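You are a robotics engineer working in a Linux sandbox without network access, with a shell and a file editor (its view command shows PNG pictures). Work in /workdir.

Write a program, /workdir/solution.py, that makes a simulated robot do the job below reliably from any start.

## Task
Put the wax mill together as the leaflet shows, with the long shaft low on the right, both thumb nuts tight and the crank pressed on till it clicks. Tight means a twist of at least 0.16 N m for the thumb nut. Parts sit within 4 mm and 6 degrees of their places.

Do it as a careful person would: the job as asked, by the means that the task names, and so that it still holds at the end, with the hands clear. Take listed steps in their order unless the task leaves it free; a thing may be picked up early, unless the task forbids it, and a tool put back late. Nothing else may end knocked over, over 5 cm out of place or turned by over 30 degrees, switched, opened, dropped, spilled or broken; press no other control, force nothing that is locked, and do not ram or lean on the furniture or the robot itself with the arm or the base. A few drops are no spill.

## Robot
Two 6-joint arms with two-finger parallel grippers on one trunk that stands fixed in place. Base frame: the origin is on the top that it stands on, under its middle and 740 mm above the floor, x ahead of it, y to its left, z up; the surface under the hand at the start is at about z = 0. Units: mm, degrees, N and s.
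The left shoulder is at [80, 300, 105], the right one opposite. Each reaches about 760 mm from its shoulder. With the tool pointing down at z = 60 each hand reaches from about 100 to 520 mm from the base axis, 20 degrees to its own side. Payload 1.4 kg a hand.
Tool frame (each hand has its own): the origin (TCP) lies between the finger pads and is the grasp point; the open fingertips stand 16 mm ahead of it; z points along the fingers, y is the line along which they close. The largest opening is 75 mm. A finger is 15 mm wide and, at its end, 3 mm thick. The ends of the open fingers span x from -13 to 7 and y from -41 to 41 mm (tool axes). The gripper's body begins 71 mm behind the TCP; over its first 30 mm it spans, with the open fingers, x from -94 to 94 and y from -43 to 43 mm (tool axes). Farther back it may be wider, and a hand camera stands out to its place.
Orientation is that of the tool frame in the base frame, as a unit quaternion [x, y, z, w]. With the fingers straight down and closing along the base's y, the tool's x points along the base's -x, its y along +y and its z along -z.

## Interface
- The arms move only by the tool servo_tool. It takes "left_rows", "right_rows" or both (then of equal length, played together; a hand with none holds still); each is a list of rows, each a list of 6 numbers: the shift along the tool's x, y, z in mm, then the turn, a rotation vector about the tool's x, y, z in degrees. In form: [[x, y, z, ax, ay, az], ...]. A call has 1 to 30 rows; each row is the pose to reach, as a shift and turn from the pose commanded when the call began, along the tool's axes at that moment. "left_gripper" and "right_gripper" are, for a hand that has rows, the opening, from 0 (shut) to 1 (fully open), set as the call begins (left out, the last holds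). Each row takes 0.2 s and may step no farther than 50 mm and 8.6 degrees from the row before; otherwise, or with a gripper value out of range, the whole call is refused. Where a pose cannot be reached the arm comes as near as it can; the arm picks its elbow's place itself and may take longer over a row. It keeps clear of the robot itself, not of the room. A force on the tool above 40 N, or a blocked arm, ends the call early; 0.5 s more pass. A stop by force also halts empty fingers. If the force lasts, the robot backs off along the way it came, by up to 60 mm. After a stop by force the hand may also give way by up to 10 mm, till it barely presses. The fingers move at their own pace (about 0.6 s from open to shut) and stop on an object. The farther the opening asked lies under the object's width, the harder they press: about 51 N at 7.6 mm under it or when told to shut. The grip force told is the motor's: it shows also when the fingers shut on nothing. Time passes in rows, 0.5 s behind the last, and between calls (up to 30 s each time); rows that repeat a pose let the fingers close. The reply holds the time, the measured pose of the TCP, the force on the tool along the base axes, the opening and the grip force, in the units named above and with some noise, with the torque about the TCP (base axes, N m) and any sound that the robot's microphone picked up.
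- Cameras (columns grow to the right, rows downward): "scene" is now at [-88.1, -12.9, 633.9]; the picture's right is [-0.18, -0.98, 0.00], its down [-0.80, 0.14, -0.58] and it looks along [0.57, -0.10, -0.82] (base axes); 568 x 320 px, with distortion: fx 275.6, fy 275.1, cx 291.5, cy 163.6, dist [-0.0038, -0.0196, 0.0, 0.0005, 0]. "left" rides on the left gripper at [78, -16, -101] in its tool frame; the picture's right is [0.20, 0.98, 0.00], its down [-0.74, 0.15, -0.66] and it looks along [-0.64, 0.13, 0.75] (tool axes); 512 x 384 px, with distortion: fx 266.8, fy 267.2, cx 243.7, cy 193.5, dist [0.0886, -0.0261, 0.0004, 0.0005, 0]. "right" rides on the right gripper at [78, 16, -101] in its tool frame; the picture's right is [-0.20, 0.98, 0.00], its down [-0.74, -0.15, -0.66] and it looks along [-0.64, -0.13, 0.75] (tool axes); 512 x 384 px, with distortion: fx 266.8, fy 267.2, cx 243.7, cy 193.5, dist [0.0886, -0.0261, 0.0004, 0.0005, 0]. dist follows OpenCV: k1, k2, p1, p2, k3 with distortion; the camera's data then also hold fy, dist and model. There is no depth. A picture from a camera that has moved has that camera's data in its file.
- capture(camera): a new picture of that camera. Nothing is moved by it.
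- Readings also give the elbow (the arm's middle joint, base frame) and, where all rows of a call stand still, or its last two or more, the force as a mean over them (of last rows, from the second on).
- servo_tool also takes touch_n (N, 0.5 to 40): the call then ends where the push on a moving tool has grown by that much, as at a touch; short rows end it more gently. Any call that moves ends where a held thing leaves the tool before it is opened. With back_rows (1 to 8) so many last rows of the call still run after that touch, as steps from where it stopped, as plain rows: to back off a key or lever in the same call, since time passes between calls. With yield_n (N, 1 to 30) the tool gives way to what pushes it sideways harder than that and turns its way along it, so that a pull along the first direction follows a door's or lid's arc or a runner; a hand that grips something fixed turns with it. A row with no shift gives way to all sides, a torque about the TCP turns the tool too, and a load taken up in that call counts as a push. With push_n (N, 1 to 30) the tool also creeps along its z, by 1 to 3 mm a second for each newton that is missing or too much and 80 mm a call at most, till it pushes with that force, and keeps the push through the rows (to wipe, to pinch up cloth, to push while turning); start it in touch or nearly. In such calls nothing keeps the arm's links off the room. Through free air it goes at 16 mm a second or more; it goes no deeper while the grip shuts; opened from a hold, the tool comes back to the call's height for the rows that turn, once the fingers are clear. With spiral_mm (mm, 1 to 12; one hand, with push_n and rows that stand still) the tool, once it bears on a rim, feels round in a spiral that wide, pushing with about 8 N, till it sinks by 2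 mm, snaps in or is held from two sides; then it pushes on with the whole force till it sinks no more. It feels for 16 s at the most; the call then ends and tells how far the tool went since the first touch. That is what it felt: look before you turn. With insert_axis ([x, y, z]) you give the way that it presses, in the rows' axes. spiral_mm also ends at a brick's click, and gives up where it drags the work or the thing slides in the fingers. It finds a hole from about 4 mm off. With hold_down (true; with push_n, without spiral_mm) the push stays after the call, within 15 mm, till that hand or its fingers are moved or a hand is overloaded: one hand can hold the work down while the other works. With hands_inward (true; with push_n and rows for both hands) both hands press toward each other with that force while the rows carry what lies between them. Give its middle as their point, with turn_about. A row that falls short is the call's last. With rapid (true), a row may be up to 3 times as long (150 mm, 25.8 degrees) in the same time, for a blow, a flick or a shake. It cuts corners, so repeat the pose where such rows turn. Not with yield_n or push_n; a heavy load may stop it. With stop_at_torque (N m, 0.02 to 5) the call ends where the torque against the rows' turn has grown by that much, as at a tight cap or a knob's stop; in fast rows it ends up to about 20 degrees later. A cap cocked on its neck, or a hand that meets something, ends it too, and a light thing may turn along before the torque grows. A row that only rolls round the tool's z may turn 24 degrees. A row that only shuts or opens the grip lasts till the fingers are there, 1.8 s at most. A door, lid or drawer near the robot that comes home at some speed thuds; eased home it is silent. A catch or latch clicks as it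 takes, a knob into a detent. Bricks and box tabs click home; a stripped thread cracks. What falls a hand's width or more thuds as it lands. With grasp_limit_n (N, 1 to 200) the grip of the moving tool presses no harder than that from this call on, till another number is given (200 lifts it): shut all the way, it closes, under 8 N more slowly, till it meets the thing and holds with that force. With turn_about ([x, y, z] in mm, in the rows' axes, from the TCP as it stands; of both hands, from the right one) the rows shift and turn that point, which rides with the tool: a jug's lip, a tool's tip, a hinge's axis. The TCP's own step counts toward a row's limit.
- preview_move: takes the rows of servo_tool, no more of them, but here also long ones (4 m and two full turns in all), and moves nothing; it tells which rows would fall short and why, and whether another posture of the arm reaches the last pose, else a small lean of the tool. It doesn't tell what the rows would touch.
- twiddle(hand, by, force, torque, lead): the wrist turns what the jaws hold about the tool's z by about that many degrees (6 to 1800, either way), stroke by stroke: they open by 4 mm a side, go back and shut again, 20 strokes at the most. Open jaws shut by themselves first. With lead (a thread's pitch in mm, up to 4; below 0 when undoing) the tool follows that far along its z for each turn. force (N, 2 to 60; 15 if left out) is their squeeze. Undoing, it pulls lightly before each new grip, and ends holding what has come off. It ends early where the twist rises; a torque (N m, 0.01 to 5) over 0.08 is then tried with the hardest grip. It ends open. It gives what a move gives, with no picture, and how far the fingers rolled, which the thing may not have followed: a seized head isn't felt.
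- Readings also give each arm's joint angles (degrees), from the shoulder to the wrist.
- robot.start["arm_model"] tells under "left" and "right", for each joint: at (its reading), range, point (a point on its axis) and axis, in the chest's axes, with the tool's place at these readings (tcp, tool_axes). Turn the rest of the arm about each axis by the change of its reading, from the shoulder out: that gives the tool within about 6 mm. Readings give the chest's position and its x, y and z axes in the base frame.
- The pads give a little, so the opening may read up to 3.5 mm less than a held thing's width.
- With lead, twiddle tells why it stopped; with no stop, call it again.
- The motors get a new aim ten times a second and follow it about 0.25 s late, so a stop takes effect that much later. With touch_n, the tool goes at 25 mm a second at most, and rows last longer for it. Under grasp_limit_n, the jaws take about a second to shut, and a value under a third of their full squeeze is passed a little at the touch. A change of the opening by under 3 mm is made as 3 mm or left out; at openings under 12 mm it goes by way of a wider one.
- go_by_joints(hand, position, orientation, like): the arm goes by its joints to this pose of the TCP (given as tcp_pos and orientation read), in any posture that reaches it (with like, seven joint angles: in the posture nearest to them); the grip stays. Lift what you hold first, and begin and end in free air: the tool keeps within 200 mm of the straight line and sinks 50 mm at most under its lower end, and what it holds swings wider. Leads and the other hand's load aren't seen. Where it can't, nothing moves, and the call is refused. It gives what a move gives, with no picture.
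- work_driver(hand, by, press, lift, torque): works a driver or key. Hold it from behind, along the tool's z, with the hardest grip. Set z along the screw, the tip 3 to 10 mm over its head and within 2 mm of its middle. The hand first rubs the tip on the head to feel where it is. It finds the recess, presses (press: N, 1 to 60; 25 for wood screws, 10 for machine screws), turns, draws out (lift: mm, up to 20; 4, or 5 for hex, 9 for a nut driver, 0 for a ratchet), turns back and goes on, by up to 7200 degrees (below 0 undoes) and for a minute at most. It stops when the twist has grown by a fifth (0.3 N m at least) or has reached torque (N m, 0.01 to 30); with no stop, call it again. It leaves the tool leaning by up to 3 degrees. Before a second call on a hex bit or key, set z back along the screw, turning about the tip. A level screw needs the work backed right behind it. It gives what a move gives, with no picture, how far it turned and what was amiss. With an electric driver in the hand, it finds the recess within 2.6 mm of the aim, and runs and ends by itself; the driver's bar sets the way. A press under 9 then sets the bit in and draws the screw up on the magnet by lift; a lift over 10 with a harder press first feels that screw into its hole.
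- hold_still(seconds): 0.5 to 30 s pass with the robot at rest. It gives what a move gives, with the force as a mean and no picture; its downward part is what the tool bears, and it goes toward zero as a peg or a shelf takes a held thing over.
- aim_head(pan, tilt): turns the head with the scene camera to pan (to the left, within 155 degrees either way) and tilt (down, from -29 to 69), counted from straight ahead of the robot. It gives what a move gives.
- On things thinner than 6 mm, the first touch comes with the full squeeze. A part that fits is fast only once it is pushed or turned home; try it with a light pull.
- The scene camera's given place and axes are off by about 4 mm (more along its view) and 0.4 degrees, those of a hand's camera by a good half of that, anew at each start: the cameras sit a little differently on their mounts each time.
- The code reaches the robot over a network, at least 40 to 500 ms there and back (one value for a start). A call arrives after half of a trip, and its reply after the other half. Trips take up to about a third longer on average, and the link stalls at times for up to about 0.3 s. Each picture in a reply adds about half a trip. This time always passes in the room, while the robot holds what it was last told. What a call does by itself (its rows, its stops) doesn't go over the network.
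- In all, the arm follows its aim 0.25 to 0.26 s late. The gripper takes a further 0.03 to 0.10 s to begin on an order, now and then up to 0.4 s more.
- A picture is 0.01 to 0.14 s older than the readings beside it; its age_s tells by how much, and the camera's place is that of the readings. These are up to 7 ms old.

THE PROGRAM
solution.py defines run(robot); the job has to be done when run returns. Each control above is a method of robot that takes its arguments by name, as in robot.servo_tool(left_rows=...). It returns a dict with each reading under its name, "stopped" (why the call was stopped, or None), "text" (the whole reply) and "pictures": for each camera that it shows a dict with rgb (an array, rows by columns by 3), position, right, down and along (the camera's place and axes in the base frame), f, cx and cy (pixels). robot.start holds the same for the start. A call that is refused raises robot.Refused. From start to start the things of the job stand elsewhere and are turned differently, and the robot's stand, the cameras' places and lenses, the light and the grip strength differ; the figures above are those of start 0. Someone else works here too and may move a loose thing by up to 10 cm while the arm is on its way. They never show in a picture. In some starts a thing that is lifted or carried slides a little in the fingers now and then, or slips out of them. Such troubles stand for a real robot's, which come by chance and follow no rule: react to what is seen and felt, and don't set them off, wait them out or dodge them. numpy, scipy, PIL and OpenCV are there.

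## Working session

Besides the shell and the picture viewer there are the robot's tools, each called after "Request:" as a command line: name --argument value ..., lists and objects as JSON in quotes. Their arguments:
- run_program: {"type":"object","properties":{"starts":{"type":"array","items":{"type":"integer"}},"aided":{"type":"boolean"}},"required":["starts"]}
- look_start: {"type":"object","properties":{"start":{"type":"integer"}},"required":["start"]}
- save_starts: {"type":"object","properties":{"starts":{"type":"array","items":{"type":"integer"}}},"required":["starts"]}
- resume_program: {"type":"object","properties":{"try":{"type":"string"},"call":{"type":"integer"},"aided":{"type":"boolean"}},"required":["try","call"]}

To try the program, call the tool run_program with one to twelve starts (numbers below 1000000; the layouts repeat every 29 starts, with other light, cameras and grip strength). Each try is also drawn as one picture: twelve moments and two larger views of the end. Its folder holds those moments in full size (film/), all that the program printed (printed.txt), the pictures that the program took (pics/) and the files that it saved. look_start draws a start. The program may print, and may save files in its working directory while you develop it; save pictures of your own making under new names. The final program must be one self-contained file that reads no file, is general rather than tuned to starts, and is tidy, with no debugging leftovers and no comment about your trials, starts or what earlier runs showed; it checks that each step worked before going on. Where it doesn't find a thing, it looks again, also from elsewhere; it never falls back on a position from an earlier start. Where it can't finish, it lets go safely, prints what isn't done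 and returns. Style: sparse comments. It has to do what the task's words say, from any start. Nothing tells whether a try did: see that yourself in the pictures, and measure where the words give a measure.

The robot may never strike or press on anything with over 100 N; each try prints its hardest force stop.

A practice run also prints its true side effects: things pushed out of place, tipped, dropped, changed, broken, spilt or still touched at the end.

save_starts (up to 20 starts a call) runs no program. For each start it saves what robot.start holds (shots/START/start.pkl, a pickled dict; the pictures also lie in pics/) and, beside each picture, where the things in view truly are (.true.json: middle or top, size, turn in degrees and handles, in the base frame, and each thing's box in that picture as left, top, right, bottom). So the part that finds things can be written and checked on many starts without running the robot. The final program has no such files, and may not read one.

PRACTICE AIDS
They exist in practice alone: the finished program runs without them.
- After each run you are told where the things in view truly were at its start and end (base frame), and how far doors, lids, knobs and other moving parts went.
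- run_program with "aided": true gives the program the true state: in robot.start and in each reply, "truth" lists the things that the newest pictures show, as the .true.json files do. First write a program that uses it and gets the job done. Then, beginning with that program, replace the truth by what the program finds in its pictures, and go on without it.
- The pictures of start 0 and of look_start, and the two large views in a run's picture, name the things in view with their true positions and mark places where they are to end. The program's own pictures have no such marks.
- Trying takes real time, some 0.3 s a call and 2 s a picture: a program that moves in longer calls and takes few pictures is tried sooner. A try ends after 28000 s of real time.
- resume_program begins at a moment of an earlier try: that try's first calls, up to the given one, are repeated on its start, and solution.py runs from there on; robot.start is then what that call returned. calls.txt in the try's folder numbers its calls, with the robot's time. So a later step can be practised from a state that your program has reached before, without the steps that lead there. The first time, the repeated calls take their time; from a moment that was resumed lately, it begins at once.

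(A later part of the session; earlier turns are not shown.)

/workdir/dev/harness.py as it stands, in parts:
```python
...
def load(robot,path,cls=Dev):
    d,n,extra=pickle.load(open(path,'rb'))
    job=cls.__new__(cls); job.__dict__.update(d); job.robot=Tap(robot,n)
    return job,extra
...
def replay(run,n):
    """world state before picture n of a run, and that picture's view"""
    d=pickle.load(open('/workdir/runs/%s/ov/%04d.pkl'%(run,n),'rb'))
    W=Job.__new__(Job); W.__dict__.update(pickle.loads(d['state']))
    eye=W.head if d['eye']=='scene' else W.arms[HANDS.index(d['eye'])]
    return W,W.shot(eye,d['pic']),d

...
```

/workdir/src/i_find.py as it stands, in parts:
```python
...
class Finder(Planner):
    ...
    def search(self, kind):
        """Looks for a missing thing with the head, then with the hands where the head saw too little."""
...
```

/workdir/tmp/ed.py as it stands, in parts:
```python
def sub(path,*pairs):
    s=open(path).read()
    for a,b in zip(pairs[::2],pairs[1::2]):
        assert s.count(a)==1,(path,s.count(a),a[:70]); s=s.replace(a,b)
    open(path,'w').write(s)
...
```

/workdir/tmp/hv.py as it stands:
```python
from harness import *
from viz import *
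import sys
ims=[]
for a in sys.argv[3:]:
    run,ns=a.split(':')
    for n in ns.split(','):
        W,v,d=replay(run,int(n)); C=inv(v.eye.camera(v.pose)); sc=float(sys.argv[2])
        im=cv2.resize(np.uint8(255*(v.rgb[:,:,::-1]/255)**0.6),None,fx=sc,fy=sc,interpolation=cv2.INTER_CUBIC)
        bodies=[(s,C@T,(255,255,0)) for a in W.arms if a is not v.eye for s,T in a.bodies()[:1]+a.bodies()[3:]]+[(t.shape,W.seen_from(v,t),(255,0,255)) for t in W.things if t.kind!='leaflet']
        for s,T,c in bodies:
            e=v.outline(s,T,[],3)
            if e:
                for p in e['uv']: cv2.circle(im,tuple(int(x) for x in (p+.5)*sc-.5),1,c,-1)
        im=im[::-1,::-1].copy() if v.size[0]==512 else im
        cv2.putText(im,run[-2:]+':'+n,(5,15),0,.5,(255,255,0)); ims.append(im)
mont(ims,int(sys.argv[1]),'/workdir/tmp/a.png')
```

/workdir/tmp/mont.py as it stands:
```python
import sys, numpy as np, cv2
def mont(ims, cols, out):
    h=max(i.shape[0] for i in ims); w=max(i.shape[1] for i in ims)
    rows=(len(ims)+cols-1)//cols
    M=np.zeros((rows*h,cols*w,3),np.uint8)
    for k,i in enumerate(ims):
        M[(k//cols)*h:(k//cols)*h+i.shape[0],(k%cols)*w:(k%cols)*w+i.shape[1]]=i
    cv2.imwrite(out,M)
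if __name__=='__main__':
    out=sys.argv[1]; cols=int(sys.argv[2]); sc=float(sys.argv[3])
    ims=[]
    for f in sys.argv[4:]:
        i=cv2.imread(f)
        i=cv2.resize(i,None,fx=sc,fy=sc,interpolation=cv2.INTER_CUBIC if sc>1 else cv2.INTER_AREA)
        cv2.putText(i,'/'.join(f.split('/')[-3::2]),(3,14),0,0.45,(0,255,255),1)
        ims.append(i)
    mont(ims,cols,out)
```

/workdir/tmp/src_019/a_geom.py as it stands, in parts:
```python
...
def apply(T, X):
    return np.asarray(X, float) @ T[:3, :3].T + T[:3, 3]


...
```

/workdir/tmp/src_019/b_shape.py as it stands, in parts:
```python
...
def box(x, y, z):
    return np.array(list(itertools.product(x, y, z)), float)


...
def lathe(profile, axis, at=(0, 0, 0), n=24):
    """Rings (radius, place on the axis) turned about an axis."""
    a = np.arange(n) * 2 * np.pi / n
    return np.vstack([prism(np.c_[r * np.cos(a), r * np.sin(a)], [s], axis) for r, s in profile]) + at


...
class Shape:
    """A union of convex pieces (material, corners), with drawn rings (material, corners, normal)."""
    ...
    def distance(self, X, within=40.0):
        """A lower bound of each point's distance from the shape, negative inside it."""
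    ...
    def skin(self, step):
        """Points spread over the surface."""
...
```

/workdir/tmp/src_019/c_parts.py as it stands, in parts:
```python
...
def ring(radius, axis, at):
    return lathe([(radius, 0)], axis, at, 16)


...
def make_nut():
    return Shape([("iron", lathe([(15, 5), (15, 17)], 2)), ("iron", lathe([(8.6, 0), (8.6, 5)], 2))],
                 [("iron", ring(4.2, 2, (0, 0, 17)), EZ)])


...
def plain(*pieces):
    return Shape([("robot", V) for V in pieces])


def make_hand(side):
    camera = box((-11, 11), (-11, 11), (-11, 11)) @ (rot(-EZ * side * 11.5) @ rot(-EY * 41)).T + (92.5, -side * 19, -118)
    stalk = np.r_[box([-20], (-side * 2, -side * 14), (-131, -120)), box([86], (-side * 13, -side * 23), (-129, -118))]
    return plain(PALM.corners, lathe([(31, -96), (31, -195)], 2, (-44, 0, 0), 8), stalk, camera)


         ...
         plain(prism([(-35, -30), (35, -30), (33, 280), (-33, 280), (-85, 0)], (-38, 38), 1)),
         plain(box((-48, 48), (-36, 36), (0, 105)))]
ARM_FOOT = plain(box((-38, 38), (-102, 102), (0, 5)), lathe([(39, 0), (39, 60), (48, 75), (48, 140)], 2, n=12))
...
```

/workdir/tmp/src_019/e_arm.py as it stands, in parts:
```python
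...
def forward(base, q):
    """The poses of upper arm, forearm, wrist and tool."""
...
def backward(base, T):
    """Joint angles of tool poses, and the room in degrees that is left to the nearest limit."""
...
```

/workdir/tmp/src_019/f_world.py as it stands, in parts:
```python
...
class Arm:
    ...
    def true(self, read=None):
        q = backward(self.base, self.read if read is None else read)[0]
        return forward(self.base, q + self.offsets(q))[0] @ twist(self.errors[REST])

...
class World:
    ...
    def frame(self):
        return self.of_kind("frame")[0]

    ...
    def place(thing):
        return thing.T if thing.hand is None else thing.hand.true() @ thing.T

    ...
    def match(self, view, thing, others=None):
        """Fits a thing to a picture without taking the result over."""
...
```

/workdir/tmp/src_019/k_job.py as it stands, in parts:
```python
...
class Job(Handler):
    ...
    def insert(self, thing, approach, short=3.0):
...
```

View /workdir/tmp/a.png

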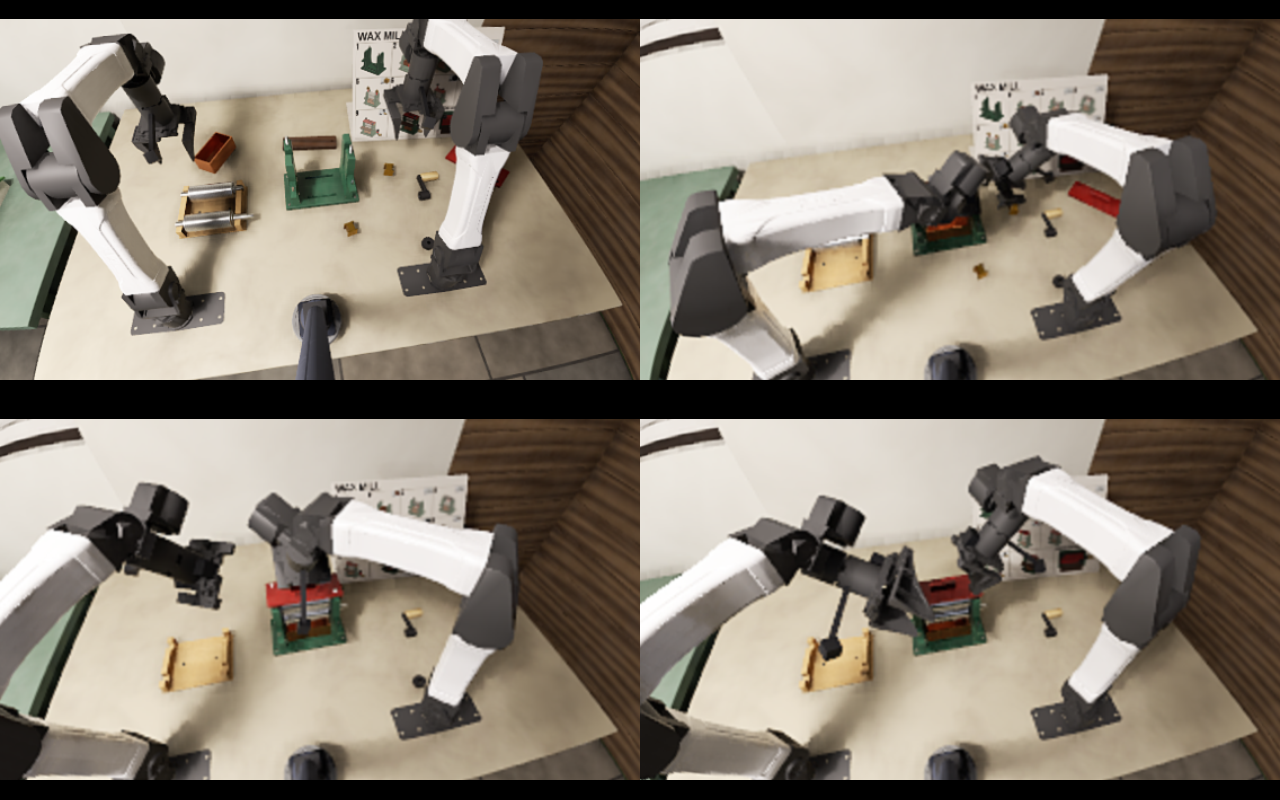

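```bash
cd /workdir && cat > tmp/e.py <<'E'
from ed import *
sub('src/c_parts.py',
"plain(box((-48, 48), (-36, 36), (0, 105)))]","plain(box((-48, 40), (-36, 36), (0, 105)), lathe([(34, -98), (34, -30)], 0, (0, 0, 74), 10))]",
"""    camera = box((-11, 11), (-11, 11), (-11, 11)) @ (rot(-EZ * side * 11.5) @ rot(-EY * 41)).T + (92.5, -side * 19, -118)
    stalk = np.r_[box([-20], (-side * 2, -side * 14), (-131, -120)), box([86], (-side * 13, -side * 23), (-129, -118))]
""","""    camera = box((-14, 14), (-14, 14), (-14, 14)) @ (rot(-EZ * side * 11.5) @ rot(-EY * 41)).T + (92.5, -side * 19, -118)
    stalk = np.r_[box([-20], (side * 2, -side * 18), (-135, -115)), box([86], (-side * 9, -side * 27), (-133, -113))]
""",
"""    return Shape([("iron", lathe([(15, 5), (15, 17)], 2)), ("iron", lathe([(8.6, 0), (8.6, 5)], 2))],
                 [("iron", ring(4.2, 2, (0, 0, 17)), EZ)])""",
"""    return Shape([("iron", lathe([(14.8, 5), (14.8, 17)], 2)), ("iron", lathe([(8.6, 0), (8.6, 5)], 2))],
                 [("iron", ring(4.2, 2, (0, 0, 17)), EZ), ("iron", ring(4.2, 2, (0, 0, 0)), -EZ)])""")
E
cd tmp && python3 -c "
import os; os.chdir('..'); exec(open('tmp/e.py').read().replace('from ed','import sys; sys.path.insert(0,\"tmp\")\nfrom ed'))" && cd .. && cat py && cat > tmp/t.py <<'E'
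from harness import *
from viz import *
import glob
ims=[]
c=[]
for f in sorted(glob.glob('runs/019_start[3589]/ov/*.pkl')):
    if os.path.getsize(f)<1: continue
    n=int(f[-8:-4])
    if n>12: continue
    d=pickle.load(open(f,'rb'))
    if d['eye']=='scene': c.append(f.split('/')[1]+':%d'%n)
print(c)
E
./py tmp/t.py; sed -i 's/e=v.outline(s,T,\[\],3)/e=v.outline(s,T,[],2)/' tmp/hv.py
```

```text
#!/bin/bash
export OMP_NUM_THREADS=1 OPENBLAS_NUM_THREADS=1 PYTHONPATH=/workdir/dev:/workdir/src:/workdir/tmp:$PYTHONPATH
exec python3 "$@"
['019_start3:4', '019_start5:4', '019_start8:4', '019_start9:4']
```

```bash
cd /workdir && ls runs/019_start3/ov | head -30 | tr "\n" " "; grep -n "aim_head" runs/019_start{3,8,19}/calls.log | cut -c1-80 | head -12; grep -n NAMED dev/viz.py | head -3
```

```text
0004.pkl 0006.pkl 0008.pkl 0010.pkl 0013.pkl 0015.pkl 0017.pkl 0020.pkl 0022.pkl 0026.pkl 0030.pkl 0032.pkl 0034.pkl 0038.pkl 0040.pkl 0046.pkl 0048.pkl 0052.pkl 0054.pkl 0062.pkl 0066.pkl 0068.pkl 0072.pkl 0075.pkl 0077.pkl 0080.pkl 0082.pkl 0086.pkl 0088.pkl 0090.pkl runs/019_start3/calls.log:3:3 6.8 aim_head pan=-12 tilt=50 
runs/019_start3/calls.log:29:29 84.2 aim_head pan=-12 tilt=50 
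runs/019_start3/calls.log:85:85 414.8 aim_head pan=-12 tilt=50 
runs/019_start3/calls.log:901:901 1943.7 aim_head pan=-12 tilt=50 
runs/019_start8/calls.log:3:3 6.6 aim_head pan=-12 tilt=50 
runs/019_start8/calls.log:19:19 53.6 aim_head pan=-12 tilt=50 
runs/019_start8/calls.log:21:21 55.7 aim_head pan=-55 tilt=62 
runs/019_start8/calls.log:23:23 58.2 aim_head pan=40 tilt=60 
runs/019_start8/calls.log:25:25 61.2 aim_head pan=-95 tilt=69 
runs/019_start8/calls.log:512:512 1031.9 aim_head pan=-12 tilt=50 
runs/019_start8/calls.log:514:514 1036.2 aim_head pan=-55 tilt=62 
runs/019_start8/calls.log:516:516 1039.7 aim_head pan=40 tilt=60 
25:NAMED=dict(SHAPES,f0=FINGERS[0],f1=FINGERS[1],palm=PALM,hl=HAND['left'],hr=HAND['right'],l0=LINKS[0],l1=LINKS[1],l2=LINKS[2],foot=ARM_FOOT,pole=HEAD_POLE,zone=FOOT_ZONE)
```

```bash
cd /workdir && ./py tmp/hv.py 2 1.4 019_start8:22,24 019_start3:4 019_start4:623
```

```text
(no output)
```

View /workdir/tmp/a.png

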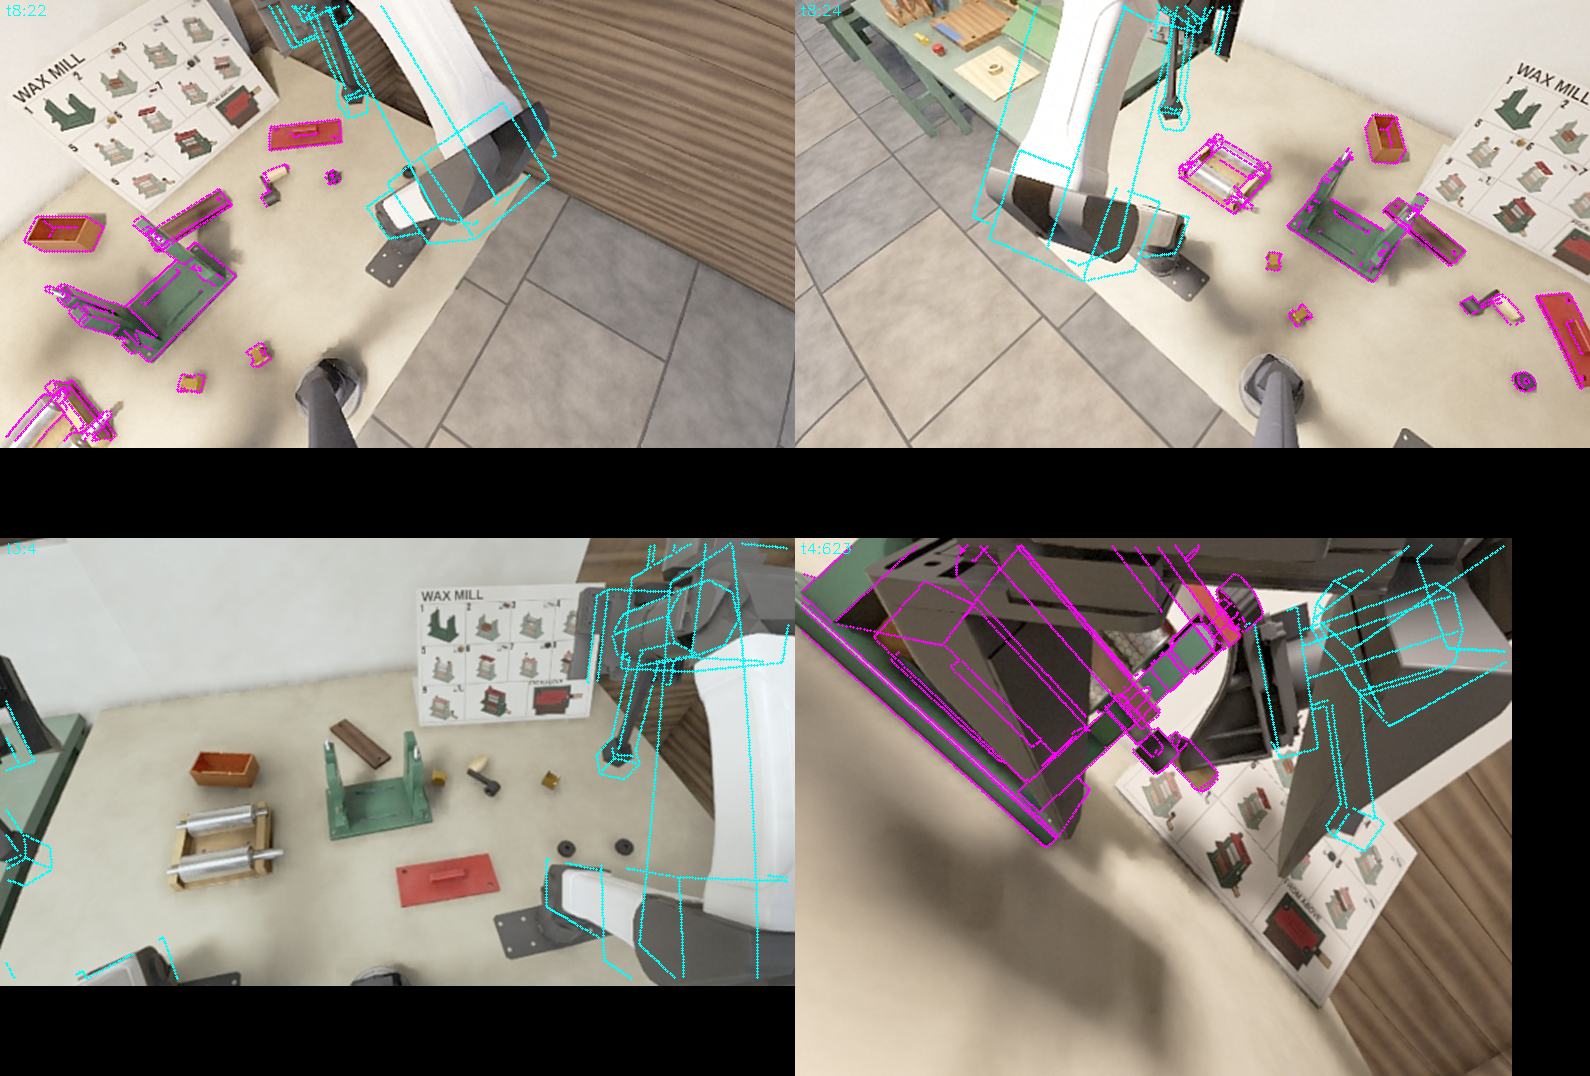

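```bash
cd /workdir && cat > tmp/t.py <<'E'
from harness import *
W,v,d=replay('019_start4',279)
arm=W.arms[1]
print(arm.read[:3,3])
r=arm.read.copy(); r[:3,3]=[247.7, -231.0, 31.0]
q=backward(arm.base,arm.true(r))[0]
tool,links=forward(arm.base,q)
X0=skin(LINKS[2],5); X=apply(links[2],X0)
for t in W.things:
    if t.hand is None:
        dd=t.shape.distance(apply(inv(W.place(t)),X),60)
        if dd.min()<30: print(t.kind,dd.min(),X0[dd.argmin()],apply(inv(W.frame.T),X[dd.argmin()]))
E
./py tmp/t.py; grep -h "leant" runs/01[5-9]*/calls.log | cut -c1-60,150-260 | head
```

```text
[ 231.2 -238.9   54. ]
frame -3.580466597801262 [-98.   12.8 104.7] [ 12.5 -76.4 156.9]
bridge -3.7323057062081544 [-79.5  29.9  86.7] [-11.2 -69.7 175.7]
short 14.285339821187016 [-98.   27.5  94. ] [  6.  -63.2 167.6]
block -3.9844339644954054 [-94.9  26.7  94.5] [  3.6 -65.4 167.2]
76 361.9 servo_tool right_rows=4 | [174.1, 33.8, 70.3] F[-2. N
78 367.8 servo_tool right_rows=3 | [196.4, 5.5, 91.2] F[-3.718 N
280 486.1 servo_tool right_rows=7 touch_n=20 | [247.7, -231.thing, up to 33 N stopped in row 7 (right hand): the arm was blocked (forearm on something outside); the comman
281 487.0 servo_tool right_rows=1 | [247.7, -231.0, 31.0] F[o 12 N
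282 488.9 servo_tool right_rows=1 right_gripper=0.51 | [248.t on something, up to 12 N
171 418.3 servo_tool right_rows=7 touch_n=20 | [344.7, -118.mething, up to 22 N
172 419.9 servo_tool right_rows=3 | [346.3, -117.0, 42.6] F[o 22 N
```

```bash
cd /workdir && cat > tmp/t.py <<'E'
import re,glob,collections,numpy as np
D=collections.defaultdict(list)
for f in glob.glob('runs/019_*/log.txt'):
    L=open(f).read().split('\n')
    for l,nx in zip(L,L[1:]):
        m=re.match(r'\s+(\d+) track (\w+) (\w+) [lr]:([\d/]+) [lr]:([\d/]+) moved',l)
        if m and 'held' in nx:
            e=re.search(r'err \[(.*)\]',nx)
            D[m[2]].append((max(map(int,m[4].split('/'))),max(map(int,m[5].split('/'))),f[14:-8],int(m[1])))
for k,v in D.items():
    a=np.array([x[:2] for x in v])
    print(k,len(v),'own',np.percentile(a[:,0],[0,2,10,50]),'watch',np.percentile(a[:,1],[0,2,10,50]),sorted({x[2] for x in v if x[1]<20}))
E
./py tmp/t.py; grep -h "slipped\|plan .* final\|route" runs/019_start{0,3,5,7,9}/log.txt | grep -B2 slipped | cut -c1-110
```

```text
trough 103 own [25.  30.  39.4 67. ] watch [ 9. 12. 17. 37.] ['1', '17', '19']
long 104 own [33.   36.24 45.   62.  ] watch [26.   34.78 57.3  71.5 ] []
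short 100 own [43.   48.92 52.9  61.  ] watch [42.   44.96 56.   69.  ] []
block 162 own [51.   56.22 68.   77.  ] watch [42.   48.66 61.   76.  ] []
bridge 86 own [52.  56.8 60.  70. ] watch [32.  62.7 71.5 82. ] []
nut 101 own [31. 33. 37. 52.] watch [11. 19. 24. 37.] ['0', '3', '7']
board 54 own [37.  38.  41.2 55.5] watch [ 7.    7.06 11.6  56.  ] ['7']
crank 529 own [39. 40. 44. 49.] watch [42. 48. 54. 63.] []
[209 396s] plan bridge right w 59 pad [ 0.6 -0.1 21. ] z [0.64, 0.0, -0.77] final c0.0
[209 396s] route bridge low len 499 high 317 max 208 minx 358 t 0.2
[210 402s] TROUBLE the bridge slipped out of the fingers ['travel', 'run_free', 'play', 'call']
--
[26 70s] plan trough left w 3 pad [-27.5  -7.3  34.7] z [-0.0, 0.43, -0.91] final c0.8
[26 70s] route trough low len 564 high 0 max 72 minx 178 t 0.4
[27 79s] TROUBLE the trough slipped out of the fingers ['travel', 'run_free', 'play', 'call']
--
[521 1257s] plan board left w 48 pad [-0.1 -1.   9.8] z [0.0, 0.35, -0.94] final c6.3
[521 1257s] route board SWAY len 662 high 617 max 264 minx 248 t 0.9
[522 1265s] TROUBLE the board slipped out of the fingers ['travel', 'run_free', 'play', 'call']
--
[716 1671s] plan crank right w 26 pad [ 57.9 -42.2   0.7] z [0.0, 0.42, -0.91] final c4.7
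[716 1671s] route crank low len 111 high 32 max 79 minx 343 t 0.1
[717 1674s] TROUBLE the crank slipped out of the fingers ['travel', 'run_free', 'play', 'call']
--
[269 583s] plan bridge right w 13.6 pad [ 0.1 -0.  21.5] z [0.0, 0.64, -0.77] final c0.0
[269 583s] route bridge low len 756 high 343 max 228 minx 207 t 0.3
[270 588s] TROUBLE the bridge slipped out of the fingers ['travel', 'run_free', 'play', 'call']
--
[755 1361s] route crank low len 180 high 30 max 85 minx 348 t 0.2
[816 1460s] route crank low len 210 high 40 max 87 minx 338 t 0.1
[817 1462s] TROUBLE the crank slipped out of the fingers ['travel', 'run_free', 'play', 'call']
```

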